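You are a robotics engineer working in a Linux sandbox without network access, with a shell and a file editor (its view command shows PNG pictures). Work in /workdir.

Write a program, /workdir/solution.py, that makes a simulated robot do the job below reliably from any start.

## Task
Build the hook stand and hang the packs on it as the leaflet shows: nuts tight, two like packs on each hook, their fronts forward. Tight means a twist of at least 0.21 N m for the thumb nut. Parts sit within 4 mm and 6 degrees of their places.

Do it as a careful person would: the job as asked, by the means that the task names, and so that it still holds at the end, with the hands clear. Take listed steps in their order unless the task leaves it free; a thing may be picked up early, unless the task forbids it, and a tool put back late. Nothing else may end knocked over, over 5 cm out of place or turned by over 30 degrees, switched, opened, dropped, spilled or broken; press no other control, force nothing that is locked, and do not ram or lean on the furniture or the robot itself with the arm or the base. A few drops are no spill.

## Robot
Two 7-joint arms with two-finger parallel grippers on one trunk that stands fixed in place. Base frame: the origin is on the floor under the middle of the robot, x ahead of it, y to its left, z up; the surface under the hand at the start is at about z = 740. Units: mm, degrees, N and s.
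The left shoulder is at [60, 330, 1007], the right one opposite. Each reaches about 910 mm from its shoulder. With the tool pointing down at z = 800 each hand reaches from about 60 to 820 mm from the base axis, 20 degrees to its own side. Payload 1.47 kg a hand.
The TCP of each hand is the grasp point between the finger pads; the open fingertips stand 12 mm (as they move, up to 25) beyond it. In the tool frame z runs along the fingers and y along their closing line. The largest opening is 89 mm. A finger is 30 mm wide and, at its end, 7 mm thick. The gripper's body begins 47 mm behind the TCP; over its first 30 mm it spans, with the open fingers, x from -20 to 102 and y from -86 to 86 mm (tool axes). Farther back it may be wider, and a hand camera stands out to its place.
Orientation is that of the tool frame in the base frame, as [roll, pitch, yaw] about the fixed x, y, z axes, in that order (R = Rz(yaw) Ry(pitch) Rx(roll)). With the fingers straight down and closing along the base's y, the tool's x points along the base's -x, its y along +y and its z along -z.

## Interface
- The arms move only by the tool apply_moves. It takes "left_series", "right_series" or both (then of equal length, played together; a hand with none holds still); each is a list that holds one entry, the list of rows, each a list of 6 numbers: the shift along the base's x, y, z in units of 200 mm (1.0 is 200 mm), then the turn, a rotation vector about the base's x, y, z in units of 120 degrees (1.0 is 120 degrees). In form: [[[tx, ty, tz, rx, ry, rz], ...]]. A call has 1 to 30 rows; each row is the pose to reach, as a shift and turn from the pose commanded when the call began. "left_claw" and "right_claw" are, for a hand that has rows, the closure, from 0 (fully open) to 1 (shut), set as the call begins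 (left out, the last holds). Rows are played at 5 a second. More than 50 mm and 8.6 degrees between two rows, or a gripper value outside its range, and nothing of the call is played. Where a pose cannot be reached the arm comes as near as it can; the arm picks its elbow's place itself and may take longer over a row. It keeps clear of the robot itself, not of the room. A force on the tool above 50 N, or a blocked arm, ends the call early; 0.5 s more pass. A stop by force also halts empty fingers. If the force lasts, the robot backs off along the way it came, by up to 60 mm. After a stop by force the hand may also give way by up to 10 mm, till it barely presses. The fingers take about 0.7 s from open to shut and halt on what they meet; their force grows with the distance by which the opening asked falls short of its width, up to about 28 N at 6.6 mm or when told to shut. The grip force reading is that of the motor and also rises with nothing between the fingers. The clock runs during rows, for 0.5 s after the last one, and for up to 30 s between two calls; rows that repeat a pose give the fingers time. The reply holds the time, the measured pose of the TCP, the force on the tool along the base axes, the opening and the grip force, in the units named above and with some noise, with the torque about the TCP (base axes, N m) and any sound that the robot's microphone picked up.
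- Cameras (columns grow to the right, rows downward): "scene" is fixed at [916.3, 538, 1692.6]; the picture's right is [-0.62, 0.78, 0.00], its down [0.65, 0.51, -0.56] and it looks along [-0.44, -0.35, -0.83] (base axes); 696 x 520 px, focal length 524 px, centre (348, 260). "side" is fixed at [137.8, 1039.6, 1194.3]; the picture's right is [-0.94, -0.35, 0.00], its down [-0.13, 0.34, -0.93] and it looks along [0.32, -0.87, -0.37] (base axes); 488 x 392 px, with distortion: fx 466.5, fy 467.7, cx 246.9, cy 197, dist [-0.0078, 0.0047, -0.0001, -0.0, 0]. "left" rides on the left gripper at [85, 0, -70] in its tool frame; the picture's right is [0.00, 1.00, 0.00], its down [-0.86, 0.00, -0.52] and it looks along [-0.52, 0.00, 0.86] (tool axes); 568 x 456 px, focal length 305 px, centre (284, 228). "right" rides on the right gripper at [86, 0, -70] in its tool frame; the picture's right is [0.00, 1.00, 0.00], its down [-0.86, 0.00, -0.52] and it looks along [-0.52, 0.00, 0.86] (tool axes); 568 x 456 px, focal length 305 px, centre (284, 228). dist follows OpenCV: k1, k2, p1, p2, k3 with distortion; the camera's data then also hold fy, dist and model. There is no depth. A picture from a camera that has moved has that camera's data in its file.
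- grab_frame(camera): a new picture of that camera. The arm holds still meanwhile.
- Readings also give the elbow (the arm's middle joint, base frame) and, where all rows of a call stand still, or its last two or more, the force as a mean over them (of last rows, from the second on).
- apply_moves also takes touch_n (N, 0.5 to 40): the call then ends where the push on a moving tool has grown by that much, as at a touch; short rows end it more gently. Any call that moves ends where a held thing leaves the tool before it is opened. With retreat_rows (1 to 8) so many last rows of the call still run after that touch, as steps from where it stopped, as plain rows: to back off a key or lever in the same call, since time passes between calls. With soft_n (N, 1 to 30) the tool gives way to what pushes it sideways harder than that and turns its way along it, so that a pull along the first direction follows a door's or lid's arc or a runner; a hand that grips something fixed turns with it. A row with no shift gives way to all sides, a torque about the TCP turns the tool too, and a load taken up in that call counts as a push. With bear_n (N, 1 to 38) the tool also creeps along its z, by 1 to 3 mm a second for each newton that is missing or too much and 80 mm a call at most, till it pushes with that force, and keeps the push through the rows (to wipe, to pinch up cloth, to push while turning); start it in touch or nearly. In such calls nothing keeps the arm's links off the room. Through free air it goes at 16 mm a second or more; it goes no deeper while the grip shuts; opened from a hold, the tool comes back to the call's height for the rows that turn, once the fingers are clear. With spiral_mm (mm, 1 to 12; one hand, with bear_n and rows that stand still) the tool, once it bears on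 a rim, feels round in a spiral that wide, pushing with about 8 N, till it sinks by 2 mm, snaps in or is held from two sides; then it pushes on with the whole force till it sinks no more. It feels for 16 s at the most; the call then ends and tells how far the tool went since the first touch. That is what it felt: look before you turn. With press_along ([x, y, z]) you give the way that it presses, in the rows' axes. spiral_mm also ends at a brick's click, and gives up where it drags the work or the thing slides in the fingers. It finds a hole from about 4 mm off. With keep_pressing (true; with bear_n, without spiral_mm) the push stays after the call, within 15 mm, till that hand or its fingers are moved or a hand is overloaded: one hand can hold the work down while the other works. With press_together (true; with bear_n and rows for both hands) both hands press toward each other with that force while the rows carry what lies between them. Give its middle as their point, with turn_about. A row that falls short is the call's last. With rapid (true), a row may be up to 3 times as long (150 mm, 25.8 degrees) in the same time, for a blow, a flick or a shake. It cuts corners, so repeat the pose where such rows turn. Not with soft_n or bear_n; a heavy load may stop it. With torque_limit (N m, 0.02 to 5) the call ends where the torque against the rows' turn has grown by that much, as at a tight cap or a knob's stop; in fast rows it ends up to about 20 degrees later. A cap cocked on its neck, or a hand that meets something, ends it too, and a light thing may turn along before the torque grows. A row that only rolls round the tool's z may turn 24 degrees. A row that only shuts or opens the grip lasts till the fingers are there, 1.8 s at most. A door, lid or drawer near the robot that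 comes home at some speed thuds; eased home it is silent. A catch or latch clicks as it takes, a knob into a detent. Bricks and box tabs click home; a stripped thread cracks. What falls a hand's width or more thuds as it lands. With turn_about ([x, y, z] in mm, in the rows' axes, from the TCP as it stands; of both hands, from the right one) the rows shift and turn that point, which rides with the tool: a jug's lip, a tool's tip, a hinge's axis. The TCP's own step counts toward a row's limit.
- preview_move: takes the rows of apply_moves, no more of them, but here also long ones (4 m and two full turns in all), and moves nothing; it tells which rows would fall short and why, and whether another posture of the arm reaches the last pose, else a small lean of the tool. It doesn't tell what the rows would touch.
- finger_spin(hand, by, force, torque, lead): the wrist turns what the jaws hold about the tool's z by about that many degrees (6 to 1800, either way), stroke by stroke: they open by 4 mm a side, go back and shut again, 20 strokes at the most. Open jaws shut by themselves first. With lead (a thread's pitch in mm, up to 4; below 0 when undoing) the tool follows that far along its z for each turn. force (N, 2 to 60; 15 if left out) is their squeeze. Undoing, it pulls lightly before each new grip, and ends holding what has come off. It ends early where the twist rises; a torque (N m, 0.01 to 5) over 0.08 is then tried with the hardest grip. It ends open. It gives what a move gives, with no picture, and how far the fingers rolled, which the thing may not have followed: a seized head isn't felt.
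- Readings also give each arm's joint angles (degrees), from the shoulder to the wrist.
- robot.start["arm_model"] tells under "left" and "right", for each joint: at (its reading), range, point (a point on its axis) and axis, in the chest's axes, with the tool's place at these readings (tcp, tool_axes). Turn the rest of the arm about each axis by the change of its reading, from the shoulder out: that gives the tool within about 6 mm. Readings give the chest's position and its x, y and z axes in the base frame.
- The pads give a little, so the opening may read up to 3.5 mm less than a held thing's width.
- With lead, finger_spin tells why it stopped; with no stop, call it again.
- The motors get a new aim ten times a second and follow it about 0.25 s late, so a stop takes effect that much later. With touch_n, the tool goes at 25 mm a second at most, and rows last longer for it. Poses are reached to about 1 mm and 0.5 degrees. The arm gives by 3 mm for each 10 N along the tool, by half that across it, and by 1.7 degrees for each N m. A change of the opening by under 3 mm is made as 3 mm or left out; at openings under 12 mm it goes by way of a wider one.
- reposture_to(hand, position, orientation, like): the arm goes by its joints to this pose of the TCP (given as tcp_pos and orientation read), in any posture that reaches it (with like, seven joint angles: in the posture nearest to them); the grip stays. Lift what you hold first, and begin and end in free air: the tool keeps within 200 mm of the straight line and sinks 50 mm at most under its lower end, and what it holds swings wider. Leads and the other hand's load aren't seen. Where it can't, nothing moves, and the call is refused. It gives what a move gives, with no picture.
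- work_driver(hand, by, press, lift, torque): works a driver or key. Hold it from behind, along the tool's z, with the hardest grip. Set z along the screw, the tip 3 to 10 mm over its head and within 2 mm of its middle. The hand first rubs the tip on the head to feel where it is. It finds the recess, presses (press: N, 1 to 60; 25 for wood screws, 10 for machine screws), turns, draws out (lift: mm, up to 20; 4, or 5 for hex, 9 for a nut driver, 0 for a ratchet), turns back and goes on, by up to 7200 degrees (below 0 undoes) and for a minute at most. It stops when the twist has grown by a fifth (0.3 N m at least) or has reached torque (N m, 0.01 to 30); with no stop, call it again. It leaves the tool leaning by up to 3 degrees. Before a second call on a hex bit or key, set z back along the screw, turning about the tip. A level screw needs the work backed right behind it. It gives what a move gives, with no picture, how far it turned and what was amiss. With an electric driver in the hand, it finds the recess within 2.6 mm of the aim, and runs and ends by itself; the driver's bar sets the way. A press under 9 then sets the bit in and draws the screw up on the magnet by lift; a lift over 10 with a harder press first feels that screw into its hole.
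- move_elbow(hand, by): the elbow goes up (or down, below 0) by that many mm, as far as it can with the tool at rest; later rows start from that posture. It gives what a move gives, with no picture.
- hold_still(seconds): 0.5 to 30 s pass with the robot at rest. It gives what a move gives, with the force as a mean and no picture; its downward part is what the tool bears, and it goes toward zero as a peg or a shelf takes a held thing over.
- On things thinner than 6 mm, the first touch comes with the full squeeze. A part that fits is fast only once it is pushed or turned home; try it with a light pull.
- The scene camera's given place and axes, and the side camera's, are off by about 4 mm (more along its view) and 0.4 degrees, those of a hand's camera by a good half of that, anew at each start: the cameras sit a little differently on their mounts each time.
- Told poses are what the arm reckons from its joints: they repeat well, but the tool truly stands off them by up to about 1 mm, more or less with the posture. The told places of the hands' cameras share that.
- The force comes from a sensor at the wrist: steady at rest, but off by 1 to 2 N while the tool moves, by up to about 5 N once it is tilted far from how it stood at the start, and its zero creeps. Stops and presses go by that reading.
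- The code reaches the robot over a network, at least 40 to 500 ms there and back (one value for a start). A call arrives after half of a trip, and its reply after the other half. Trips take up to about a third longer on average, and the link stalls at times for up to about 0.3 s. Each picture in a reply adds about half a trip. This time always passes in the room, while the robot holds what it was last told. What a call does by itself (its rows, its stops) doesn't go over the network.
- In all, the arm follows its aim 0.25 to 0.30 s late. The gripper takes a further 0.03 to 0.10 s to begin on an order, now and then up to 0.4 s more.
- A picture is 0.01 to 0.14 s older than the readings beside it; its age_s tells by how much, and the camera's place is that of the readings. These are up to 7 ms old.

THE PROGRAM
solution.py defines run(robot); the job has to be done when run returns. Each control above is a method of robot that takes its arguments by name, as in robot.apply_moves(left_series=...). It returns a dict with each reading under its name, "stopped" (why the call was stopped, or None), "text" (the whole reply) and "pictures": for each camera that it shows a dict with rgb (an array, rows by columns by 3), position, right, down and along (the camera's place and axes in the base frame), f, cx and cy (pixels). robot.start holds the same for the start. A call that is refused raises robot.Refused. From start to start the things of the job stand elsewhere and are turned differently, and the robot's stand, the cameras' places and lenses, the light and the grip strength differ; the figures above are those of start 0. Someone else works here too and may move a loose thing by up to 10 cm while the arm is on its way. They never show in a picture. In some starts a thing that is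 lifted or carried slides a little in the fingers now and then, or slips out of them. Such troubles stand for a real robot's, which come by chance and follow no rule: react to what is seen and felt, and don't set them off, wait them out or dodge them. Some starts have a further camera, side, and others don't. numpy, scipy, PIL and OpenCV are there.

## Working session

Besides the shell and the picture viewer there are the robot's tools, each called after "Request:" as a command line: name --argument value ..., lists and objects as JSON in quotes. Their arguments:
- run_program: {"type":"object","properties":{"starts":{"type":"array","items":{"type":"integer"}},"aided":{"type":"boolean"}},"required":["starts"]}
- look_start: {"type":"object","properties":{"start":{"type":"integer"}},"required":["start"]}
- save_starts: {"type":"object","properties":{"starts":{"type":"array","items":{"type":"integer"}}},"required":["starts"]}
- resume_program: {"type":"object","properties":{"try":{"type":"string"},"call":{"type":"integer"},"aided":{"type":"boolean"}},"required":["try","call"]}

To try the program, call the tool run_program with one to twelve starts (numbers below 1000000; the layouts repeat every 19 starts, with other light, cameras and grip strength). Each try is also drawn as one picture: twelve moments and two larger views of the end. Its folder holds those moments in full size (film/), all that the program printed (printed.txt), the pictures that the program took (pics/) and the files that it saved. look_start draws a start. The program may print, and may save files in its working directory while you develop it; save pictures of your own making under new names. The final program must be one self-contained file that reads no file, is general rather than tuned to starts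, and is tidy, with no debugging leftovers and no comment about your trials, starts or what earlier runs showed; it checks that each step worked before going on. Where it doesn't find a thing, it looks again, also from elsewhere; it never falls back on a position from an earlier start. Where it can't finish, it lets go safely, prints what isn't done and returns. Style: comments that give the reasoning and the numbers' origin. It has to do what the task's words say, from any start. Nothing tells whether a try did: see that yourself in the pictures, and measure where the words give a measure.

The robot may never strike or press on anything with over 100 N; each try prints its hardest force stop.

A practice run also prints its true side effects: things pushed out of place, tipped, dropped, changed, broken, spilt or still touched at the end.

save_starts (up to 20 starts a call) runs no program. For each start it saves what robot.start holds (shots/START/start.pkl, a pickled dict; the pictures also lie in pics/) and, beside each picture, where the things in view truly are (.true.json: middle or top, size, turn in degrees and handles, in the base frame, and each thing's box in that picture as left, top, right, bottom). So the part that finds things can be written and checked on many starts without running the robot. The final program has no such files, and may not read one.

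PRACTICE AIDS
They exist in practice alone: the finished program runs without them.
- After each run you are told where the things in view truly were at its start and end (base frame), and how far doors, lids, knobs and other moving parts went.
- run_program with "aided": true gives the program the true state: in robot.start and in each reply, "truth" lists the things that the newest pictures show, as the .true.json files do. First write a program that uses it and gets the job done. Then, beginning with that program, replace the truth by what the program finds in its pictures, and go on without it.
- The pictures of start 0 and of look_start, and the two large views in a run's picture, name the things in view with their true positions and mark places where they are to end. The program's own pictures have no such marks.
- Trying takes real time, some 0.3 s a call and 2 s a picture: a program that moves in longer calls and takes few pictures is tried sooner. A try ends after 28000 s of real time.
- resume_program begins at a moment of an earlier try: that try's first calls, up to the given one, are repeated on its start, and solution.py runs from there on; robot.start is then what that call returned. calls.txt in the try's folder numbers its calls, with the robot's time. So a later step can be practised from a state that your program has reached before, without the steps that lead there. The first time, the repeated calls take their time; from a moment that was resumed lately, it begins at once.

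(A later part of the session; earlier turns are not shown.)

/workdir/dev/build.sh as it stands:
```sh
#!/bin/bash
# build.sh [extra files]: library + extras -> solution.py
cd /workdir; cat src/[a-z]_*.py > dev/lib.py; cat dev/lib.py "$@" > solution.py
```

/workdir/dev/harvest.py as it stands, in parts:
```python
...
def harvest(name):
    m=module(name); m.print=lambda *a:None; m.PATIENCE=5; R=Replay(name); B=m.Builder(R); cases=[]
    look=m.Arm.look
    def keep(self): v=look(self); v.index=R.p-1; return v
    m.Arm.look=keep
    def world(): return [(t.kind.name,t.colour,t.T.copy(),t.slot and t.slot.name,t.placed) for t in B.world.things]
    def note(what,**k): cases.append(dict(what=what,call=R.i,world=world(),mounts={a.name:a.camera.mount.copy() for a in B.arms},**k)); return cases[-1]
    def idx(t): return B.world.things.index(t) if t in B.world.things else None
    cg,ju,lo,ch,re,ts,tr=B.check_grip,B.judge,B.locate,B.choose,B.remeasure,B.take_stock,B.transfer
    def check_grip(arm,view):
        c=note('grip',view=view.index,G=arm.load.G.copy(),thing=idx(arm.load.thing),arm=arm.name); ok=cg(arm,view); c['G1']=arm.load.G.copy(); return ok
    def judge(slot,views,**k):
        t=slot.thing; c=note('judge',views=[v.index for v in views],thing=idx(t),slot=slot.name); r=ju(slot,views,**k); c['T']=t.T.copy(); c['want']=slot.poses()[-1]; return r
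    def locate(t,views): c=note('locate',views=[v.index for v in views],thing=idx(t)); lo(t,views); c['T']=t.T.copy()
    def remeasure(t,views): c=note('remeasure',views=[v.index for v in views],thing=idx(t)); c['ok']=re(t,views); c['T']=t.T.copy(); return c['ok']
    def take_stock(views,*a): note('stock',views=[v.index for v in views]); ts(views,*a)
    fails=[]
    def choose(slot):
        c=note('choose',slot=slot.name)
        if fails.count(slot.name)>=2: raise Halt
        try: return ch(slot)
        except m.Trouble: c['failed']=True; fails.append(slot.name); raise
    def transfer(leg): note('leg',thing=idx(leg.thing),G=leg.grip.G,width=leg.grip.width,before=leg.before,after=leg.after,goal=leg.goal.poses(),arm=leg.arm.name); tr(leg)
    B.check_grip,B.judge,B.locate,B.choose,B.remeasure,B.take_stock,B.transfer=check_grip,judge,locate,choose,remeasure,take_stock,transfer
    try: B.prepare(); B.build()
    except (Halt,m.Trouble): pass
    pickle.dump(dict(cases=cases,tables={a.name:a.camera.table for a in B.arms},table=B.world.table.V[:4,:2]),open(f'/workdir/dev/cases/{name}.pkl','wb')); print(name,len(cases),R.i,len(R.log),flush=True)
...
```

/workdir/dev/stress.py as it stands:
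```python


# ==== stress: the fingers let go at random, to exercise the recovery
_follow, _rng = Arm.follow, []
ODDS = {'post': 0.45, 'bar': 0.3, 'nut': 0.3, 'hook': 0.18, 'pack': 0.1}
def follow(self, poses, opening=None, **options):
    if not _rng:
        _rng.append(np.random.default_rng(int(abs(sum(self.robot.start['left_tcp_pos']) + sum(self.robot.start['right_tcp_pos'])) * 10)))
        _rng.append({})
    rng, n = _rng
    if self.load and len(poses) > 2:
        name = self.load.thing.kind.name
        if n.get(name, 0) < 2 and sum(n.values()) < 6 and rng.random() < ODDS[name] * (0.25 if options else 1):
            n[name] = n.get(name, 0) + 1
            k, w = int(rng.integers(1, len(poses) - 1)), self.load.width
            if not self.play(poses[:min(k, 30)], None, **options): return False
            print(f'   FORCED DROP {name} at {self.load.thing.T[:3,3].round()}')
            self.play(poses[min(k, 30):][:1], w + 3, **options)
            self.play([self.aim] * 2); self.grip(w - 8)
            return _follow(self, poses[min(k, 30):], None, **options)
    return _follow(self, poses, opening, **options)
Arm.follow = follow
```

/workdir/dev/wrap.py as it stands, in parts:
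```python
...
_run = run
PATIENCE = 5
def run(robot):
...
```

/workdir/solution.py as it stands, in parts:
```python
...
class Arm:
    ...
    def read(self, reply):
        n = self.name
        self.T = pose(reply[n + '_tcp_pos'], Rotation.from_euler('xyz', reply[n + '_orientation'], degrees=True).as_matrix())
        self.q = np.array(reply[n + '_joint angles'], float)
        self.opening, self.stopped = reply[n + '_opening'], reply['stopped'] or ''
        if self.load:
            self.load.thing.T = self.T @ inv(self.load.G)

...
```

```bash
cd /workdir && sed -n 120,160p dev/mock.py; (timeout 400 python dev/mock.py 2 0.6 5 > /tmp/m1.txt 2>&1 &); timeout 400 python dev/mock.py 0 0.6 3 > /tmp/m2.txt 2>&1; cut -c1-170 /tmp/m1.txt | head -70; echo; cut -c1-170 /tmp/m2.txt | head -70
```

```text
                    if s.W.gap(c.shape,[S],[c])>10 and s.table.distance(np.r_[S[:2,3],720])<-19: c.T=S; s.moves+=1; print('   ## moved',c)
        return s.reply(stop)
    def preview_move(s,**k):
        s.calls+=1; assert len(list(k.values())[0][0])<=30; return dict(text='every row is in reach')
    def reposture_to(s,hand,position,orientation,like=None):
        a=s.arms[hand]; a.aim=a.T=pose(position,Rotation.from_euler('xyz',orientation,degrees=True).as_matrix()); a.q=np.array(like); s.t+=5; return s.reply()
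    def finger_spin(s,hand,**k):
        a=s.arms[hand]; s.claw(hand,41); a.aim=a.T=shifted(a.T,-6*EZ); s.t+=150; return s.reply('the twist at the wrist rose to the torque asked for')
if __name__=='__main__':
    m=Mock(int(sys.argv[1]),float(sys.argv[2]) if len(sys.argv)>2 else 0,int(sys.argv[3]) if len(sys.argv)>3 else 0)
    tr=Builder.transfer
    def transfer(self,leg):
        a,b=leg.thing.T@leg.before@leg.grip.G,leg.goal.poses()[-1]@leg.after@leg.grip.G
        print(f"[{m.t:.0f}s cpu {time.process_time():.0f}] {leg.arm.name} {leg.thing} -> {getattr(leg.goal,'name','spot')} cost {leg.cost:.1f} tilts {angle(a[:3,2],-EZ):.0f} {angle(b[:3,2],-EZ):.0f}",flush=True); tr(self,leg)
    Builder.transfer=transfer
    lib.print=lambda *a: None if (' sits ' in a[0] and float(a[0].split(' sits ')[1].split()[0])<1.5) or a[0].startswith('review') else print(*a,flush=True)
    lib.PATIENCE=int(os.environ.get('PAT',4)); B=[]; init=Builder.__init__
    def keep(self,robot): init(self,robot); B.append(self)
    Builder.__init__=keep
    try: run(m)
    finally: cv2.imwrite('/tmp/mock.png',m.last[...,::-1])
    for t in m.W.things:
        k=min((k for k in B[0].world.things if k.kind is t.kind and k.colour==t.colour),key=lambda k:norm(k.middle-t.middle),default=None)
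        if k is None or norm(k.middle-t.middle)>4: print('   ## unknown',t,t.middle.round(),t.T[2,:3].round(1),'in base',carry(inv(m.base.T),t.middle).round(),None if k is None else k.middle.round())
    pickle.dump(dict(true=[(t.kind.name,t.colour,t.T) for t in m.W.things],known=[(t.kind.name,t.colour,t.T,t.slot and t.slot.name) for t in B[0].world.things]),open('/tmp/mock_end_%s.pkl'%'_'.join(sys.argv[1:]),'wb'))
    print('layout',sys.argv[1:],'sim',round(m.t),'pics',m.pics,'calls',m.calls,'cpu',round(time.process_time()),'hits',m.hits,'filled',sum(sl.thing is not None and sl.thing.colour==sl.colour for sl in m.slots))
[121s cpu 60] left post -> left post cost 0.1 tilts 0 0
[158s cpu 70] left post -> right post cost 7.3 tilts 22 23
[197s cpu 74] left bar -> crossbar cost 2.0 tilts 0 0
   ## slip bar [571. -93. 761.] up [ 0.  0. -1.]
Setback: the bar slipped out of the fingers.
The bar is not where it was.
[230s cpu 86] left bar -> spot cost 22.5 tilts 15 47
   ## slip bar [ 431. -223.  754.] up [ 0.  0. -1.]
Setback: the bar slipped out of the fingers.
The bar is not where it was.
[268s cpu 97] right bar -> spot cost 19.4 tilts 0 45
   ## slip bar [ 395. -256.  754.] up [ 0.  0. -1.]
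Setback: the bar slipped out of the fingers.
The bar is not where it was.
[293s cpu 107] right bar -> spot cost 24.9 tilts 30 52
   ## released from a height bar [ 7.2 45. ]
   ## hand hits right -2.5 [ 374. -339.  773.]
   ## hand hits right -2.9 [ 377. -336.  776.]
[329s cpu 111] right bar -> spot cost 19.4 tilts 0 45
   ## released from a height bar [ 7.2 45. ]
[359s cpu 116] right bar -> spot cost 19.2 tilts 15 47
   ## released from a height bar [18. 45.]
   ## hand hits right -6.0 [ 376. -254.  774.]
   ## hand hits right -2.6 [ 379. -253.  778.]
[412s cpu 122] right bar -> crossbar cost 24.2 tilts 0 90
   ## slip bar [ 377. -266.  754.] up [ 0.  0. -1.]
Setback: the bar slipped out of the fingers.
The bar is not where it was.
[438s cpu 130] right bar -> spot cost 17.4 tilts 0 45
   ## released from a height bar [ 7.2 45. ]
[481s cpu 136] right bar -> spot cost 16.1 tilts 8 45
   ## slip bar [ 399. -271.  748.] up [0. 1. 0.]
Setback: the bar slipped out of the fingers.
The bar is not where it was.
Stopped: the crossbar cannot be put in place.
Not done: crossbar, left nut, right nut, hook 1, hook 2, hook 3, hook 4, back pink pack, back yellow pack, back blue pack, back purple pack, front pink pack, front yellow
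   ## unknown bar [ 399. -271.  748.] [0. 1. 0.] in base [ 184. -140.    8.] None
layout ['2', '0.6', '5'] sim 500 pics 88 calls 269 cpu 138 hits 4 filled 2

   ## moved bar
[118s cpu 64] left post -> left post cost 0.1 tilts 0 0
   ## slip post [525. 352. 812.] up [0. 0. 1.]
Setback: the post slipped out of the fingers.
The post is not where it was.
[150s cpu 84] left post -> left post cost 0.4 tilts 0 0
   ## slip post [575. 406. 812.] up [0. 0. 1.]
Setback: the post slipped out of the fingers.
The post is not where it was.
[178s cpu 96] left post -> left post cost 0.6 tilts 0 0
   ## slip post [604. 391. 804.] up [0. 0. 1.]
Setback: the post slipped out of the fingers.
The post is not where it was.
   ## moved nut
The nut is not where it was.
[213s cpu 116] left post -> left post cost 6.0 tilts 7 8
[255s cpu 119] left post -> right post cost 0.5 tilts 0 0
   ## slip post [409. 192. 755.] up [1. 0. 0.]
Setback: the post slipped out of the fingers.
The post is not where it was.
[289s cpu 138] left post -> spot cost 5.1 tilts 0 0
   ## slip post [425. 140. 755.] up [1. 0. 0.]
Setback: the post slipped out of the fingers.
The post is not where it was.
The bar is not where it was.
[315s cpu 152] left post -> right post cost 22.7 tilts 37 53
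   ## slip post [476. 142. 755.] up [1. 0. 0.]
Setback: the post slipped out of the fingers.
The post is not where it was.
[357s cpu 170] left post -> right post cost 22.2 tilts 37 53
Setback: the post or a neighbour has moved.
[369s cpu 173] left post -> right post cost 27.3 tilts 38 53
Setback: the post or a neighbour has moved.
Stopped: the right post cannot be put in place.
Not done: right post, crossbar, left nut, right nut, hook 1, hook 2, hook 3, hook 4, back pink pack, back yellow pack, back blue pack, back purple pack, front pink pack, 
layout ['0', '0.6', '3'] sim 378 pics 82 calls 219 cpu 173 hits 0 filled 1
```

```bash
cd /workdir && sed -i 's/^PATIENCE = 5/PATIENCE = 8/' dev/wrap.py && sed -i 's/m.PATIENCE=5/m.PATIENCE=8/' dev/harvest.py && bash dev/build.sh dev/wrap.py dev/stress.py && python -c "import ast;ast.parse(open('solution.py').read())" && rm -rf /tmp/src022 && cp -r src /tmp/src022 && pgrep -af python | head; free -m; df -h /workdir | tail -1
```

```text
               total        used        free      shared  buff/cache   available
Mem:            3984         353        3361          13         512        3630
Swap:              0           0           0
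/dev/vda        252G  5.4G   76G   7% /
```

Request:
run_program --starts '[100,101,102,103,104,105,106,107,108,109,110,111]' --aided true

```text
start 100: the program ran to its end; ended at 2172 s after 935 calls; force stops 1, the hardest at 50 N; side effects: none; picture: runs/022_start100/film.png
truly, at the start (base frame, mm): hook stand base middle [462.0, 30.0, 759.0], turned -89.0 degrees; square post middle [555.0, 400.0, 827.0], turned -90.0 degrees; square post middle [555.0, 330.0, 827.0], turned -90.0 degrees; crossbar middle [340.0, -48.0, 752.0], turned -85.0 degrees; saddle hook middle [440.0, 403.0, 764.0], turned -115.0 degrees; hair tie pack middle [364.0, -436.0, 789.0], turned -152.0 degrees; hair tie pack middle [343.0, -252.0, 789.0], turned 75.0 degrees; saddle hook middle [397.0, 303.0, 764.0], turned 103.0 degrees; hair clip pack middle [467.0, -259.0, 789.0], turned 92.0 degrees; hair clip pack middle [279.0, -149.0, 789.0], turned 121.0 degrees; saddle hook middle [260.0, 232.0, 756.0], turned -174.0 degrees; shower cap pack middle [443.0, -199.0, 789.0], turned 166.0 degrees; shower cap pack middle [400.0, -323.0, 789.0], turned 124.0 degrees; saddle hook middle [524.0, 507.0, 756.0], turned -125.0 degrees; hair net pack middle [527.0, -241.0, 789.0], turned 93.0 degrees; hair net pack middle [596.0, -2.0, 789.0], turned 106.0 degrees
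truly, at the end (base frame, mm): hook stand base middle [462.0, 30.0, 759.0], turned -89.0 degrees; square post middle [503.0, 177.0, 826.0], turned 179.0 degrees; square post middle [510.0, -115.0, 826.0], turned 180.0 degrees; crossbar middle [506.0, 31.0, 887.0], turned -88.0 degrees; saddle hook middle [471.0, -3.0, 890.0], turned -88.0 degrees; hair tie pack middle [440.0, 129.0, 841.0], turned -88.0 degrees; hair tie pack middle [479.0, 130.0, 842.0], turned -89.0 degrees; saddle hook middle [467.0, 129.0, 890.0], turned -88.0 degrees; hair clip pack middle [442.0, 63.0, 841.0], turned -88.0 degrees; hair clip pack middle [483.0, 64.0, 842.0], turned -90.0 degrees; saddle hook middle [473.0, -70.0, 890.0], turned -88.0 degrees; shower cap pack middle [487.0, -2.0, 842.0], turned -90.0 degrees; shower cap pack middle [445.0, -3.0, 841.0], turned -88.0 degrees; saddle hook middle [469.0, 63.0, 890.0], turned -88.0 degrees; hair net pack middle [448.0, -71.0, 841.0], turned -87.0 degrees; hair net pack middle [486.0, -70.0, 842.0], turned -88.0 degrees
The stand is built and all packs hang on it.
end cpu 382

start 101: the program ran to its end; ended at 1846 s after 796 calls; force stops 0; side effects: none; picture: runs/022_start101/film.png
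truly, at the start (base frame, mm): hook stand base middle [468.0, -75.0, 759.0], turned -93.0 degrees; square post middle [555.0, 300.0, 827.0], turned -90.0 degrees; square post middle [555.0, 230.0, 827.0], turned -90.0 degrees; crossbar middle [365.0, -44.0, 752.0], turned -91.0 degrees; saddle hook middle [632.0, 128.0, 756.0], turned -40.0 degrees; hair tie pack middle [337.0, -276.0, 789.0], turned 142.0 degrees; hair tie pack middle [483.0, -473.0, 789.0], turned 165.0 degrees; saddle hook middle [301.0, 331.0, 764.0], turned -163.0 degrees; hair clip pack middle [380.0, -430.0, 789.0], turned -7.0 degrees; hair clip pack middle [632.0, -278.0, 789.0], turned 1.0 degrees; saddle hook middle [384.0, 200.0, 772.0], turned -90.0 degrees; shower cap pack middle [591.0, -449.0, 789.0], turned 16.0 degrees; shower cap pack middle [518.0, -283.0, 789.0], turned -136.0 degrees; saddle hook middle [269.0, 182.0, 756.0], turned -10.0 degrees; hair net pack middle [591.0, -366.0, 789.0], turned -49.0 degrees; hair net pack middle [337.0, -512.0, 789.0], turned 142.0 degrees
truly, at the end (base frame, mm): hook stand base middle [468.0, -75.0, 759.0], turned -93.0 degrees; square post middle [519.0, 68.0, 826.0], turned -96.0 degrees; square post middle [505.0, -223.0, 826.0], turned 174.0 degrees; crossbar middle [513.0, -77.0, 887.0], turned -93.0 degrees; saddle hook middle [475.0, -108.0, 890.0], turned -93.0 degrees; hair tie pack middle [494.0, 24.0, 842.0], turned -94.0 degrees; hair tie pack middle [454.0, 26.0, 841.0], turned -93.0 degrees; saddle hook middle [472.0, -174.0, 890.0], turned -93.0 degrees; hair clip pack middle [452.0, -40.0, 841.0], turned -93.0 degrees; hair clip pack middle [492.0, -42.0, 842.0], turned -94.0 degrees; saddle hook middle [478.0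, -41.0, 890.0], turned -93.0 degrees; shower cap pack middle [488.0, -108.0, 842.0], turned -95.0 degrees; shower cap pack middle [448.0, -106.0, 841.0], turned -93.0 degrees; saddle hook middle [481.0, 24.0, 890.0], turned -93.0 degrees; hair net pack middle [484.0, -175.0, 842.0], turned -93.0 degrees; hair net pack middle [445.0, -173.0, 841.0], turned -93.0 degrees
The stand is built and all packs hang on it.
end cpu 255

start 102: the program ran to its end; ended at 422 s after 366 calls; force stops 0; side effects: none; picture: runs/022_start102/film.png
truly, at the start (base frame, mm): hook stand base middle [544.0, -77.0, 759.0], turned -86.0 degrees; square post middle [655.0, 300.0, 827.0], turned -90.0 degrees; square post middle [655.0, 230.0, 827.0], turned -90.0 degrees; crossbar middle [407.0, -91.0, 752.0], turned -80.0 degrees; saddle hook middle [734.0, 260.0, 756.0], turned 80.0 degrees; hair tie pack middle [521.0, -401.0, 789.0], turned -126.0 degrees; hair tie pack middle [503.0, -502.0, 789.0], turned -114.0 degrees; saddle hook middle [455.0, 177.0, 764.0], turned 15.0 degrees; hair clip pack middle [718.0, -381.0, 789.0], turned 109.0 degrees; hair clip pack middle [732.0, -265.0, 789.0], turned -5.0 degrees; saddle hook middle [672.0, 391.0, 756.0], turned -152.0 degrees; shower cap pack middle [453.0, -413.0, 789.0], turned -171.0 degrees; shower cap pack middle [711.0, -82.0, 789.0], turned 73.0 degrees; saddle hook middle [732.0, 100.0, 756.0], turned 177.0 degrees; hair net pack middle [715.0, -155.0, 789.0], turned 143.0 degrees; hair net pack middle [605.0, -307.0, 789.0], turned 174.0 degrees
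truly, at the end (base frame, mm): hook stand base middle [544.0, -77.0, 759.0], turned -86.0 degrees; square post middle [580.0, 71.0, 826.0], turned -177.0 degrees; square post middle [554.0, 439.0, 748.0], turned -60.0 degrees; crossbar middle [407.0, -91.0, 752.0], turned -80.0 degrees; saddle hook middle [734.0, 260.0, 756.0], turned 80.0 degrees; hair tie pack middle [521.0, -401.0, 789.0], turned -126.0 degrees; hair tie pack middle [503.0, -502.0, 789.0], turned -114.0 degrees; saddle hook middle [455.0, 177.0, 764.0], turned 15.0 degrees; hair clip pack middle [718.0, -381.0, 789.0], turned 109.0 degrees; hair clip pack middle [732.0, -265.0, 789.0], turned -5.0 degrees; saddle hook middle [672.0, 391.0, 756.0], turned -152.0 degrees; shower cap pack middle [453.0, -413.0, 789.0], turned -171.0 degrees; shower cap pack middle [711.0, -82.0, 789.0], turned 73.0 degrees; saddle hook middle [736.0, 92.0, 756.0], turned 159.0 degrees; hair net pack middle [715.0, -155.0, 789.0], turned 143.0 degrees; hair net pack middle [605.0, -307.0, 789.0], turned 174.0 degrees
Stopped: the right post cannot be put in place.
end cpu 143

start 103: the program ran to its end; ended at 1935 s after 966 calls; force stops 0; side effects: none; picture: runs/022_start103/film.png
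truly, at the start (base frame, mm): hook stand base middle [438.0, -18.0, 759.0], turned -91.0 degrees; square post middle [505.0, 350.0, 827.0], turned -90.0 degrees; square post middle [505.0, 280.0, 827.0], turned -90.0 degrees; crossbar middle [256.0, 78.0, 752.0], turned -76.0 degrees; saddle hook middle [426.0, 262.0, 764.0], turned 115.0 degrees; hair tie pack middle [544.0, -224.0, 789.0], turned 56.0 degrees; hair tie pack middle [256.0, -464.0, 789.0], turned 143.0 degrees; saddle hook middle [318.0, 328.0, 764.0], turned -134.0 degrees; hair clip pack middle [599.0, -420.0, 789.0], turned 6.0 degrees; hair clip pack middle [366.0, -388.0, 789.0], turned 173.0 degrees; saddle hook middle [428.0, 364.0, 764.0], turned 5.0 degrees; shower cap pack middle [428.0, -287.0, 789.0], turned -96.0 degrees; shower cap pack middle [332.0, -320.0, 789.0], turned -108.0 degrees; saddle hook middle [556.0, -31.0, 756.0], turned -4.0 degrees; hair net pack middle [308.0, -116.0, 789.0], turned -57.0 degrees; hair net pack middle [342.0, -499.0, 789.0], turned 61.0 degrees
truly, at the end (base frame, mm): hook stand base middle [438.0, -18.0, 759.0], turned -91.0 degrees; square post middle [481.0, -164.0, 827.0], turned 178.0 degrees; square post middle [483.0, 128.0, 827.0], turned 179.0 degrees; crossbar middle [482.0, -19.0, 887.0], turned 89.0 degrees; saddle hook middle [445.0, -118.0, 890.0], turned -91.0 degrees; hair tie pack middle [460.0, 81.0, 841.0], turned -93.0 degrees; hair tie pack middle [421.0, 82.0, 840.0], turned -91.0 degrees; saddle hook middle [445.0, -52.0, 890.0], turned -91.0 degrees; hair clip pack middle [420.0, 15.0, 840.0], turned -91.0 degrees; hair clip pack middle [460.0, 15.0, 841.0], turned -92.0 degrees; saddle hook middle [446.0, 14.0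, 890.0], turned -91.0 degrees; shower cap pack middle [419.0, -51.0, 840.0], turned -91.0 degrees; shower cap pack middle [460.0, -51.0, 841.0], turned -92.0 degrees; saddle hook middle [447.0, 81.0, 890.0], turned -91.0 degrees; hair net pack middle [457.0, -118.0, 842.0], turned -90.0 degrees; hair net pack middle [418.0, -118.0, 840.0], turned -90.0 degrees
The stand is built and all packs hang on it.
end cpu 302

start 104: the program ran to its end; ended at 1796 s after 869 calls; force stops 0; side effects: none; picture: runs/022_start104/film.png
truly, at the start (base frame, mm): hook stand base middle [585.0, -105.0, 759.0], turned 65.0 degrees; square post middle [655.0, 300.0, 827.0], turned -90.0 degrees; square post middle [655.0, 230.0, 827.0], turned -90.0 degrees; crossbar middle [410.0, -82.0, 752.0], turned -90.0 degrees; saddle hook middle [516.0, 330.0, 764.0], turned 95.0 degrees; hair tie pack middle [589.0, -373.0, 789.0], turned 118.0 degrees; hair tie pack middle [488.0, -426.0, 789.0], turned 176.0 degrees; saddle hook middle [391.0, 271.0, 764.0], turned -34.0 degrees; hair clip pack middle [522.0, -592.0, 789.0], turned -92.0 degrees; hair clip pack middle [524.0, -485.0, 789.0], turned -32.0 degrees; saddle hook middle [743.0, 200.0, 756.0], turned -15.0 degrees; shower cap pack middle [490.0, -361.0, 789.0], turned -107.0 degrees; shower cap pack middle [360.0, -490.0, 789.0], turned 124.0 degrees; saddle hook middle [463.0, 112.0, 758.0], turned -104.0 degrees; hair net pack middle [739.0, -539.0, 789.0], turned 103.0 degrees; hair net pack middle [794.0, -364.0, 789.0], turned 89.0 degrees
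truly, at the end (base frame, mm): hook stand base middle [585.0, -105.0, 759.0], turned 65.0 degrees; square post middle [484.0, -219.0, 826.0], turned -27.0 degrees; square post middle [605.0, 46.0, 826.0], turned 63.0 degrees; crossbar middle [545.0, -87.0, 887.0], turned -115.0 degrees; saddle hook middle [619.0, -12.0, 890.0], turned 65.0 degrees; hair tie pack middle [523.0, -187.0, 842.0], turned 62.0 degrees; hair tie pack middle [561.0, -204.0, 840.0], turned 66.0 degrees; saddle hook middle [537.0, -192.0, 890.0], turned 65.0 degrees; hair clip pack middle [587.0, -143.0, 840.0], turned 64.0 degrees; hair clip pack middle [551.0, -127.0, 842.0], turned 65.0 degrees; saddle hook middle [564.0, -132.0, 890.0], turned 65.0 degrees; shower cap pack middle [579.0, -67.0, 842.0], turned 64.0 degrees; shower cap pack middle [616.0, -83.0, 841.0], turned 66.0 degrees; saddle hook middle [591.0, -72.0, 890.0], turned 65.0 degrees; hair net pack middle [606.0, -7.0, 842.0], turned 65.0 degrees; hair net pack middle [643.0, -23.0, 841.0], turned 66.0 degrees
The stand is built and all packs hang on it.
end cpu 288

start 105: the program ran to its end; ended at 2070 s after 926 calls; force stops 2, the hardest at 56 N; side effects: none; picture: runs/022_start105/film.png
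truly, at the start (base frame, mm): hook stand base middle [515.0, -90.0, 759.0], turned -90.0 degrees; square post middle [605.0, 300.0, 827.0], turned -90.0 degrees; square post middle [605.0, 230.0, 827.0], turned -90.0 degrees; crossbar middle [364.0, -75.0, 752.0], turned 104.0 degrees; saddle hook middle [493.0, 405.0, 756.0], turned -105.0 degrees; hair tie pack middle [589.0, -469.0, 789.0], turned 81.0 degrees; hair tie pack middle [383.0, -426.0, 789.0], turned -41.0 degrees; saddle hook middle [438.0, 213.0, 764.0], turned 27.0 degrees; hair clip pack middle [619.0, -368.0, 789.0], turned -62.0 degrees; hair clip pack middle [628.0, -263.0, 789.0], turned -36.0 degrees; saddle hook middle [705.0, 216.0, 756.0], turned -180.0 degrees; shower cap pack middle [523.0, -564.0, 789.0], turned 18.0 degrees; shower cap pack middle [413.0, -518.0, 789.0], turned -100.0 degrees; saddle hook middle [647.0, -91.0, 756.0], turned 89.0 degrees; hair net pack middle [412.0, -626.0, 789.0], turned -21.0 degrees; hair net pack middle [662.0, -481.0, 789.0], turned -14.0 degrees
truly, at the end (base frame, mm): hook stand base middle [532.0, -51.0, 759.0], turned -85.0 degrees; square post middle [590.0, -192.0, 826.0], turned 92.0 degrees; square post middle [564.0, 99.0, 826.0], turned -177.0 degrees; crossbar middle [576.0, -47.0, 887.0], turned 95.0 degrees; saddle hook middle [537.0, -17.0, 890.0], turned -85.0 degrees; hair tie pack middle [542.0, 51.0, 842.0], turned -86.0 degrees; hair tie pack middle [504.0, 47.0, 841.0], turned -85.0 degrees; saddle hook middle [543.0, -83.0, 890.0], turned -85.0 degrees; hair clip pack middle [551.0, -15.0, 842.0], turned -87.0 degrees; hair clip pack middle [512.0, -19.0, 841.0], turned -85.0 degrees; saddle hook middle [531.0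, 49.0, 890.0], turned -85.0 degrees; shower cap pack middle [518.0, -84.0, 841.0], turned -87.0 degrees; shower cap pack middle [557.0, -80.0, 842.0], turned -87.0 degrees; saddle hook middle [549.0, -149.0, 890.0], turned -85.0 degrees; hair net pack middle [524.0, -151.0, 841.0], turned -86.0 degrees; hair net pack middle [563.0, -148.0, 842.0], turned -85.0 degrees
The stand is built and all packs hang on it.
end cpu 367

start 106: the program ran to its end; ended at 2038 s after 952 calls; force stops 0; side effects: none; picture: runs/022_start106/film.png
truly, at the start (base frame, mm): hook stand base middle [465.0, -40.0, 759.0], turned -90.0 degrees; square post middle [555.0, 350.0, 827.0], turned -90.0 degrees; square post middle [555.0, 280.0, 827.0], turned -90.0 degrees; crossbar middle [277.0, -85.0, 752.0], turned 83.0 degrees; saddle hook middle [330.0, 141.0, 756.0], turned 94.0 degrees; hair tie pack middle [377.0, -411.0, 789.0], turned -21.0 degrees; hair tie pack middle [339.0, -513.0, 789.0], turned -137.0 degrees; saddle hook middle [354.0, 19.0, 756.0], turned 158.0 degrees; hair clip pack middle [358.0, -205.0, 789.0], turned -103.0 degrees; hair clip pack middle [530.0, -253.0, 789.0], turned 141.0 degrees; saddle hook middle [477.0, 255.0, 764.0], turned -115.0 degrees; shower cap pack middle [484.0, -341.0, 789.0], turned 82.0 degrees; shower cap pack middle [312.0, -306.0, 789.0], turned 177.0 degrees; saddle hook middle [586.0, 91.0, 756.0], turned 166.0 degrees; hair net pack middle [438.0, -464.0, 789.0], turned 176.0 degrees; hair net pack middle [610.0, -230.0, 789.0], turned -47.0 degrees
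truly, at the end (base frame, mm): hook stand base middle [465.0, -40.0, 759.0], turned -90.0 degrees; square post middle [510.0, -186.0, 826.0], turned -3.0 degrees; square post middle [510.0, 106.0, 826.0], turned -2.0 degrees; crossbar middle [510.0, -40.0, 887.0], turned 90.0 degrees; saddle hook middle [474.0, -6.0, 890.0], turned -90.0 degrees; hair tie pack middle [486.0, 60.0, 842.0], turned -91.0 degrees; hair tie pack middle [447.0, 61.0, 841.0], turned -91.0 degrees; saddle hook middle [474.0, 60.0, 890.0], turned -90.0 degrees; hair clip pack middle [485.0, -6.0, 842.0], turned -91.0 degrees; hair clip pack middle [448.0, -6.0, 841.0], turned -91.0 degrees; saddle hook middle [473.0, -74.0, 890.0], turned -90.0 degrees; shower cap pack middle [447.0, -72.0, 841.0], turned -91.0 degrees; shower cap pack middle [487.0, -73.0, 842.0], turned -92.0 degrees; saddle hook middle [473.0, -139.0, 890.0], turned -90.0 degrees; hair net pack middle [447.0, -138.0, 841.0], turned -90.0 degrees; hair net pack middle [485.0, -139.0, 842.0], turned -90.0 degrees
The stand is built and all packs hang on it.
end cpu 341

start 107: the program ran to its end; ended at 2815 s after 1193 calls; force stops 0; side effects: none; picture: runs/022_start107/film.png
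truly, at the start (base frame, mm): hook stand base middle [696.0, -66.0, 759.0], turned 110.0 degrees; square post middle [705.0, 300.0, 827.0], turned -90.0 degrees; square post middle [705.0, 230.0, 827.0], turned -90.0 degrees; crossbar middle [419.0, 35.0, 752.0], turned -95.0 degrees; saddle hook middle [780.0, 264.0, 756.0], turned 18.0 degrees; hair tie pack middle [482.0, -273.0, 789.0], turned -148.0 degrees; hair tie pack middle [609.0, -472.0, 789.0], turned -28.0 degrees; saddle hook middle [605.0, 228.0, 764.0], turned -147.0 degrees; hair clip pack middle [452.0, -374.0, 789.0], turned -107.0 degrees; hair clip pack middle [663.0, -287.0, 789.0], turned -177.0 degrees; saddle hook middle [492.0, 274.0, 764.0], turned -178.0 degrees; shower cap pack middle [715.0, -606.0, 789.0], turned 104.0 degrees; shower cap pack middle [489.0, -222.0, 789.0], turned 0.0 degrees; saddle hook middle [514.0, -119.0, 756.0], turned -140.0 degrees; hair net pack middle [766.0, -431.0, 789.0], turned -87.0 degrees; hair net pack middle [447.0, -612.0, 789.0], turned 57.0 degrees
truly, at the end (base frame, mm): hook stand base middle [696.0, -66.0, 759.0], turned 110.0 degrees; square post middle [605.0, 57.0, 826.0], turned 17.0 degrees; square post middle [703.0, -218.0, 826.0], turned -162.0 degrees; crossbar middle [654.0, -81.0, 887.0], turned -70.0 degrees; saddle hook middle [678.0, -39.0, 890.0], turned 110.0 degrees; hair tie pack middle [748.0, -153.0, 841.0], turned 110.0 degrees; hair tie pack middle [711.0, -166.0, 842.0], turned 109.0 degrees; saddle hook middle [655.0, 23.0, 890.0], turned 110.0 degrees; hair clip pack middle [724.0, -93.0, 841.0], turned 110.0 degrees; hair clip pack middle [688.0, -106.0, 842.0], turned 107.0 degrees; saddle hook middle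 [700.0, -100.0, 890.0], turned 110.0 degrees; shower cap pack middle [703.0, -31.0, 841.0], turned 110.0 degrees; shower cap pack middle [665.0, -43.0, 842.0], turned 110.0 degrees; saddle hook middle [722.0, -162.0, 890.0], turned 110.0 degrees; hair net pack middle [680.0, 32.0, 841.0], turned 110.0 degrees; hair net pack middle [645.0, 19.0, 842.0], turned 110.0 degrees
The stand is built and all packs hang on it.
end cpu 601

start 108: the program ran to its end; ended at 2028 s after 887 calls; force stops 0; side effects: none; picture: runs/022_start108/film.png
truly, at the start (base frame, mm): hook stand base middle [600.0, -59.0, 759.0], turned -91.0 degrees; square post middle [655.0, 400.0, 827.0], turned -90.0 degrees; square post middle [655.0, 330.0, 827.0], turned -90.0 degrees; crossbar middle [441.0, 31.0, 752.0], turned -94.0 degrees; saddle hook middle [422.0, 483.0, 750.0], turned 91.0 degrees; hair tie pack middle [479.0, -414.0, 789.0], turned -5.0 degrees; hair tie pack middle [544.0, -481.0, 789.0], turned -69.0 degrees; saddle hook middle [643.0, 190.0, 756.0], turned -105.0 degrees; hair clip pack middle [613.0, -291.0, 789.0], turned 85.0 degrees; hair clip pack middle [709.0, 62.0, 789.0], turned 97.0 degrees; saddle hook middle [677.0, 272.0, 764.0], turned 86.0 degrees; shower cap pack middle [383.0, -300.0, 789.0], turned -122.0 degrees; shower cap pack middle [396.0, -233.0, 789.0], turned 172.0 degrees; saddle hook middle [571.0, 315.0, 764.0], turned 18.0 degrees; hair net pack middle [497.0, -106.0, 789.0], turned -95.0 degrees; hair net pack middle [434.0, -173.0, 789.0], turned 173.0 degrees
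truly, at the end (base frame, mm): hook stand base middle [600.0, -59.0, 759.0], turned -91.0 degrees; square post middle [647.0, 86.0, 826.0], turned 178.0 degrees; square post middle [643.0, -206.0, 826.0], turned 176.0 degrees; crossbar middle [645.0, -60.0, 887.0], turned -91.0 degrees; saddle hook middle [609.0, -93.0, 890.0], turned -91.0 degrees; hair tie pack middle [583.0, 39.0, 841.0], turned -91.0 degrees; hair tie pack middle [623.0, 39.0, 842.0], turned -92.0 degrees; saddle hook middle [610.0, 38.0, 890.0], turned -91.0 degrees; hair clip pack middle [582.0, -26.0, 841.0], turned -91.0 degrees; hair clip pack middle [623.0, -26.0, 842.0], turned -92.0 degrees; saddle hook middle [609.0, -27.0, 890.0], turned -91.0 degrees; shower cap pack middle [582.0, -92.0, 841.0], turned -95.0 degrees; shower cap pack middle [621.0, -92.0, 842.0], turned -93.0 degrees; saddle hook middle [608.0, -157.0, 890.0], turned -91.0 degrees; hair net pack middle [581.0, -157.0, 841.0], turned -91.0 degrees; hair net pack middle [620.0, -158.0, 842.0], turned -91.0 degrees
The stand is built and all packs hang on it.
end cpu 290

start 109: the program ran to its end; ended at 1279 s after 715 calls; force stops 0; side effects: none; picture: runs/022_start109/film.png
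truly, at the start (base frame, mm): hook stand base middle [441.0, -22.0, 759.0], turned -90.0 degrees; square post middle [555.0, 350.0, 827.0], turned -90.0 degrees; square post middle [555.0, 280.0, 827.0], turned -90.0 degrees; crossbar middle [304.0, -202.0, 752.0], turned -75.0 degrees; saddle hook middle [263.0, 194.0, 750.0], turned -130.0 degrees; hair tie pack middle [337.0, -532.0, 789.0], turned -51.0 degrees; hair tie pack middle [675.0, -411.0, 789.0], turned -106.0 degrees; saddle hook middle [466.0, 324.0, 764.0], turned -142.0 degrees; hair clip pack middle [429.0, -328.0, 789.0], turned 5.0 degrees; hair clip pack middle [502.0, -225.0, 789.0], turned -150.0 degrees; saddle hook middle [383.0, 431.0, 756.0], turned -133.0 degrees; shower cap pack middle [645.0, -314.0, 789.0], turned 115.0 degrees; shower cap pack middle [504.0, -357.0, 789.0], turned 31.0 degrees; saddle hook middle [604.0, 400.0, 756.0], turned -97.0 degrees; hair net pack middle [467.0, -565.0, 789.0], turned -65.0 degrees; hair net pack middle [295.0, -454.0, 789.0], turned -171.0 degrees
truly, at the end (base frame, mm): hook stand base middle [441.0, -22.0, 759.0], turned -90.0 degrees; square post middle [619.0, 50.0, 811.0], turned 106.0 degrees; square post middle [487.0, 124.0, 826.0], turned -179.0 degrees; crossbar middle [304.0, -202.0, 752.0], turned -75.0 degrees; saddle hook middle [263.0, 194.0, 750.0], turned -130.0 degrees; hair tie pack middle [337.0, -532.0, 789.0], turned -51.0 degrees; hair tie pack middle [675.0, -411.0, 789.0], turned -106.0 degrees; saddle hook middle [524.0, 342.0, 764.0], turned 162.0 degrees; hair clip pack middle [429.0, -328.0, 789.0], turned 5.0 degrees; hair clip pack middle [502.0, -225.0, 789.0], turned -150.0 degrees; saddle hook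 middle [383.0, 431.0, 756.0], turned -133.0 degrees; shower cap pack middle [645.0, -314.0, 789.0], turned 115.0 degrees; shower cap pack middle [504.0, -357.0, 789.0], turned 31.0 degrees; saddle hook middle [604.0, 400.0, 756.0], turned -97.0 degrees; hair net pack middle [467.0, -565.0, 789.0], turned -65.0 degrees; hair net pack middle [295.0, -454.0, 789.0], turned -171.0 degrees
Stopped: the right post cannot be put in place.
end cpu 377

start 110: the program ran to its end; ended at 2354 s after 996 calls; force stops 0; side effects: none; picture: runs/022_start110/film.png
truly, at the start (base frame, mm): hook stand base middle [444.0, -77.0, 759.0], turned -90.0 degrees; square post middle [555.0, 300.0, 827.0], turned -90.0 degrees; square post middle [555.0, 230.0, 827.0], turned -90.0 degrees; crossbar middle [313.0, -74.0, 752.0], turned 89.0 degrees; saddle hook middle [439.0, 141.0, 764.0], turned -120.0 degrees; hair tie pack middle [309.0, -361.0, 789.0], turned -100.0 degrees; hair tie pack middle [511.0, -348.0, 789.0], turned 144.0 degrees; saddle hook middle [639.0, 224.0, 756.0], turned 12.0 degrees; hair clip pack middle [583.0, -201.0, 789.0], turned 130.0 degrees; hair clip pack middle [432.0, -289.0, 789.0], turned -152.0 degrees; saddle hook middle [476.0, 298.0, 764.0], turned 93.0 degrees; shower cap pack middle [450.0, -505.0, 789.0], turned -151.0 degrees; shower cap pack middle [292.0, -277.0, 789.0], turned -45.0 degrees; saddle hook middle [617.0, 375.0, 756.0], turned 75.0 degrees; hair net pack middle [621.0, -377.0, 789.0], turned 144.0 degrees; hair net pack middle [300.0, -464.0, 789.0], turned -140.0 degrees
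truly, at the end (base frame, mm): hook stand base middle [444.0, -77.0, 759.0], turned -90.0 degrees; square post middle [488.0, -223.0, 826.0], turned -1.0 degrees; square post middle [489.0, 69.0, 826.0], turned 177.0 degrees; crossbar middle [488.0, -77.0, 887.0], turned 90.0 degrees; saddle hook middle [452.0, -176.0, 890.0], turned -90.0 degrees; hair tie pack middle [427.0, 22.0, 841.0], turned -91.0 degrees; hair tie pack middle [466.0, 21.0, 842.0], turned -91.0 degrees; saddle hook middle [452.0, 21.0, 890.0], turned -90.0 degrees; hair clip pack middle [466.0, -45.0, 842.0], turned -92.0 degrees; hair clip pack middle [427.0, -44.0, 841.0], turned -90.0 degrees; saddle hook middle [452.0, -110.0, 890.0], turned -90.0 degrees; shower cap pack middle [465.0, -109.0, 842.0], turned -93.0 degrees; shower cap pack middle [426.0, -109.0, 841.0], turned -91.0 degrees; saddle hook middle [452.0, -45.0, 890.0], turned -90.0 degrees; hair net pack middle [426.0, -176.0, 841.0], turned -90.0 degrees; hair net pack middle [466.0, -176.0, 842.0], turned -90.0 degrees
The stand is built and all packs hang on it.
end cpu 345

start 111: the program ran to its end; ended at 1675 s after 778 calls; force stops 0; side effects: none; picture: runs/022_start111/film.png
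truly, at the start (base frame, mm): hook stand base middle [561.0, -20.0, 759.0], turned -87.0 degrees; square post middle [605.0, 400.0, 827.0], turned -90.0 degrees; square post middle [605.0, 330.0, 827.0], turned -90.0 degrees; crossbar middle [384.0, -34.0, 752.0], turned 76.0 degrees; saddle hook middle [521.0, 234.0, 764.0], turned -62.0 degrees; hair tie pack middle [369.0, -336.0, 789.0], turned 101.0 degrees; hair tie pack middle [626.0, -248.0, 789.0], turned 15.0 degrees; saddle hook middle [634.0, 467.0, 756.0], turned 55.0 degrees; hair clip pack middle [530.0, -340.0, 789.0], turned -43.0 degrees; hair clip pack middle [506.0, -254.0, 789.0], turned -176.0 degrees; saddle hook middle [481.0, 311.0, 764.0], turned 87.0 degrees; shower cap pack middle [607.0, -313.0, 789.0], turned 42.0 degrees; shower cap pack middle [510.0, -494.0, 789.0], turned -20.0 degrees; saddle hook middle [521.0, 434.0, 764.0], turned -156.0 degrees; hair net pack middle [643.0, -385.0, 789.0], turned 126.0 degrees; hair net pack middle [423.0, -426.0, 789.0], turned 114.0 degrees
truly, at the end (base frame, mm): hook stand base middle [561.0, -20.0, 759.0], turned -87.0 degrees; square post middle [614.0, -164.0, 826.0], turned -87.0 degrees; square post middle [597.0, 129.0, 826.0], turned -89.0 degrees; crossbar middle [606.0, -18.0, 887.0], turned 93.0 degrees; saddle hook middle [568.0, 14.0, 890.0], turned -87.0 degrees; hair tie pack middle [577.0, 80.0, 842.0], turned -89.0 degrees; hair tie pack middle [537.0, 78.0, 841.0], turned -87.0 degrees; saddle hook middle [564.0, 79.0, 890.0], turned -87.0 degrees; hair clip pack middle [581.0, 14.0, 842.0], turned -87.0 degrees; hair clip pack middle [541.0, 13.0, 841.0], turned -87.0 degrees; saddle hook middle [575.0, -119.0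, 890.0], turned -87.0 degrees; shower cap pack middle [544.0, -55.0, 841.0], turned -87.0 degrees; shower cap pack middle [586.0, -52.0, 842.0], turned -89.0 degrees; saddle hook middle [571.0, -53.0, 890.0], turned -87.0 degrees; hair net pack middle [587.0, -119.0, 842.0], turned -88.0 degrees; hair net pack middle [549.0, -121.0, 841.0], turned -87.0 degrees
The stand is built and all packs hang on it.
end cpu 208
```

```bash
cd /workdir; cat dev/lg.sh; for s in 102 109; do echo == $s; cut -c1-175 runs/022_start$s/log.txt; done
```

```text
#!/bin/bash
# compact log of a try
grep -v "stop: apply_moves stopped in row .* changed by as much\|twist at the wrist\|review.* 0\.[5-9]. [01]\.. " /workdir/runs/$1/log.txt | sed 's/ cpu [0-9]*$//; s/ degrees off its place.//; s/ \+/ /g; s/\. / /g; s/Setback: /! /; s/Not done.*//' | cut -c1-170
== 102
[153s c100 p30] left post [655. 300. 748.] -> left post cost 0.1 tilts 0 0 G [  0.   0. 123.] cpu 61
[170s c109 p31]    FORCED DROP post at [578.  90. 853.]
[173s c112 p31] Setback: the post slipped out of the fingers.
[173s c112 p31] The post is not where it was.
[181s c121 p34] The nut is not where it was.
[221s c133 p38] left post [655. 230. 747.] -> left post cost 0.3 tilts 0 0 G [  0.   0. 123.] cpu 94
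[241s c141 p39]    FORCED DROP post at [685. 137. 793.]
[245s c144 p39] Setback: the post slipped out of the fingers.
[245s c144 p39] The post is not where it was.
[276s c159 p44] The hook is not where it was.
[293s c169 p47] left post [566. 153. 756.] -> left post cost 22.9 tilts 38 52 G [  0. -23.  90.] cpu 116
[324s c180 p49]    stop: apply_moves stopped in row 19 (left hand): the force on the tool changed by as much as was asked; the 
[334s c189 p51] The left post sits 0.5 mm and 0.7 degrees off its place.
[334s c189 p51] left post [740. 137. 754.] -> spot cost 28.4 tilts 44 45 G [ 0. 26. 27.] cpu 121
[374s c219 p54] Setback: the left arm finds no way.
[378s c234 p55] Setback: the left arm finds no way.
[382s c249 p56] Setback: the left arm finds no way.
[386s c264 p57] Setback: the left arm finds no way.
[393s c270 p59] left post [485. 399. 748.] -> right post cost 20.9 tilts 38 52 G [  0. -27.  93.] cpu 129
[393s c282 p59] Setback: the left arm finds no way.
[393s c282 p59] left post [485. 399. 748.] -> right post cost 25.9 tilts 38 52 G [  0. -27.  93.] cpu 132
[393s c294 p59] Setback: the left arm finds no way.
[393s c294 p59] left post [485. 399. 748.] -> right post cost 36.3 tilts 30 60 G [  0. -27. 120.] cpu 134
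[393s c306 p59] Setback: the left arm finds no way.
[393s c306 p59] left post [485. 399. 748.] -> right post cost 41.3 tilts 30 60 G [  0. -27. 120.] cpu 136
[393s c318 p59] Setback: the left arm finds no way.
[393s c318 p59] left post [485. 399. 748.] -> right post cost 56.3 tilts 30 60 G [  0. -27. 120.] cpu 138
[393s c330 p59] Setback: the left arm finds no way.
[393s c330 p59] Stopped: the right post cannot be put in place.
[393s c342 p59] Setback: the left arm finds no way.
[393s c354 p59] Setback: the left arm finds no way.
[393s c366 p59] Setback: the left arm finds no way.
[393s c366 p59] Not done: right post, crossbar, left nut, right nut, hook 1, hook 2, hook 3, hook 4, back pink pack, back yellow pack, back blue pack, back purple pack, front 
[393s c366 p59] end cpu 143
== 109
[164s c99 p30] left post [555. 350. 748.] -> left post cost 0.1 tilts 0 0 G [  0.   0. 123.] cpu 63
[181s c108 p31]    FORCED DROP post at [473. 278. 849.]
[185s c111 p31] Setback: the post slipped out of the fingers.
[185s c111 p31] The post is not where it was.
[194s c120 p34] The hook is not where it was.
[233s c132 p38] left post [555. 281. 748.] -> left post cost 0.3 tilts 0 0 G [  0.   0. 123.] cpu 95
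[266s c143 p40]    stop: apply_moves stopped in row 19 (left hand): the force on the tool changed by as much as was asked; the 
[276s c152 p42] The left post sits 0.3 mm and 1.1 degrees off its place.
[276s c152 p42] left post [433. 268. 756.] -> right post cost 22.6 tilts 37 52 G [  0. -23. 120.] cpu 98
[300s c160 p43]    FORCED DROP post at [586.  34. 868.]
[304s c163 p43] Setback: the post slipped out of the fingers.
[304s c163 p43] The post is not where it was.
[442s c244 p69] The post is not where it was.
[442s c244 p69] Setback: the post has to be sought.
[692s c375 p111] Setback: there was no part for the right post.
[784s c426 p127] Setback: there was no part for the right post.
[861s c477 p143] Setback: there was no part for the right post.
[966s c541 p163] Setback: there was no part for the right post.
[1069s c605 p183] Setback: there was no part for the right post.
[1178s c662 p201] Setback: there was no part for the right post.
[1257s c713 p217] Setback: there was no part for the right post.
[1257s c713 p217] Stopped: the right post cannot be put in place.
[1278s c715 p217] Not done: right post, crossbar, left nut, right nut, hook 1, hook 2, hook 3, hook 4, back pink pack, back yellow pack, back blue pack, back purple pack, fron
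[1278s c715 p217] end cpu 377
```

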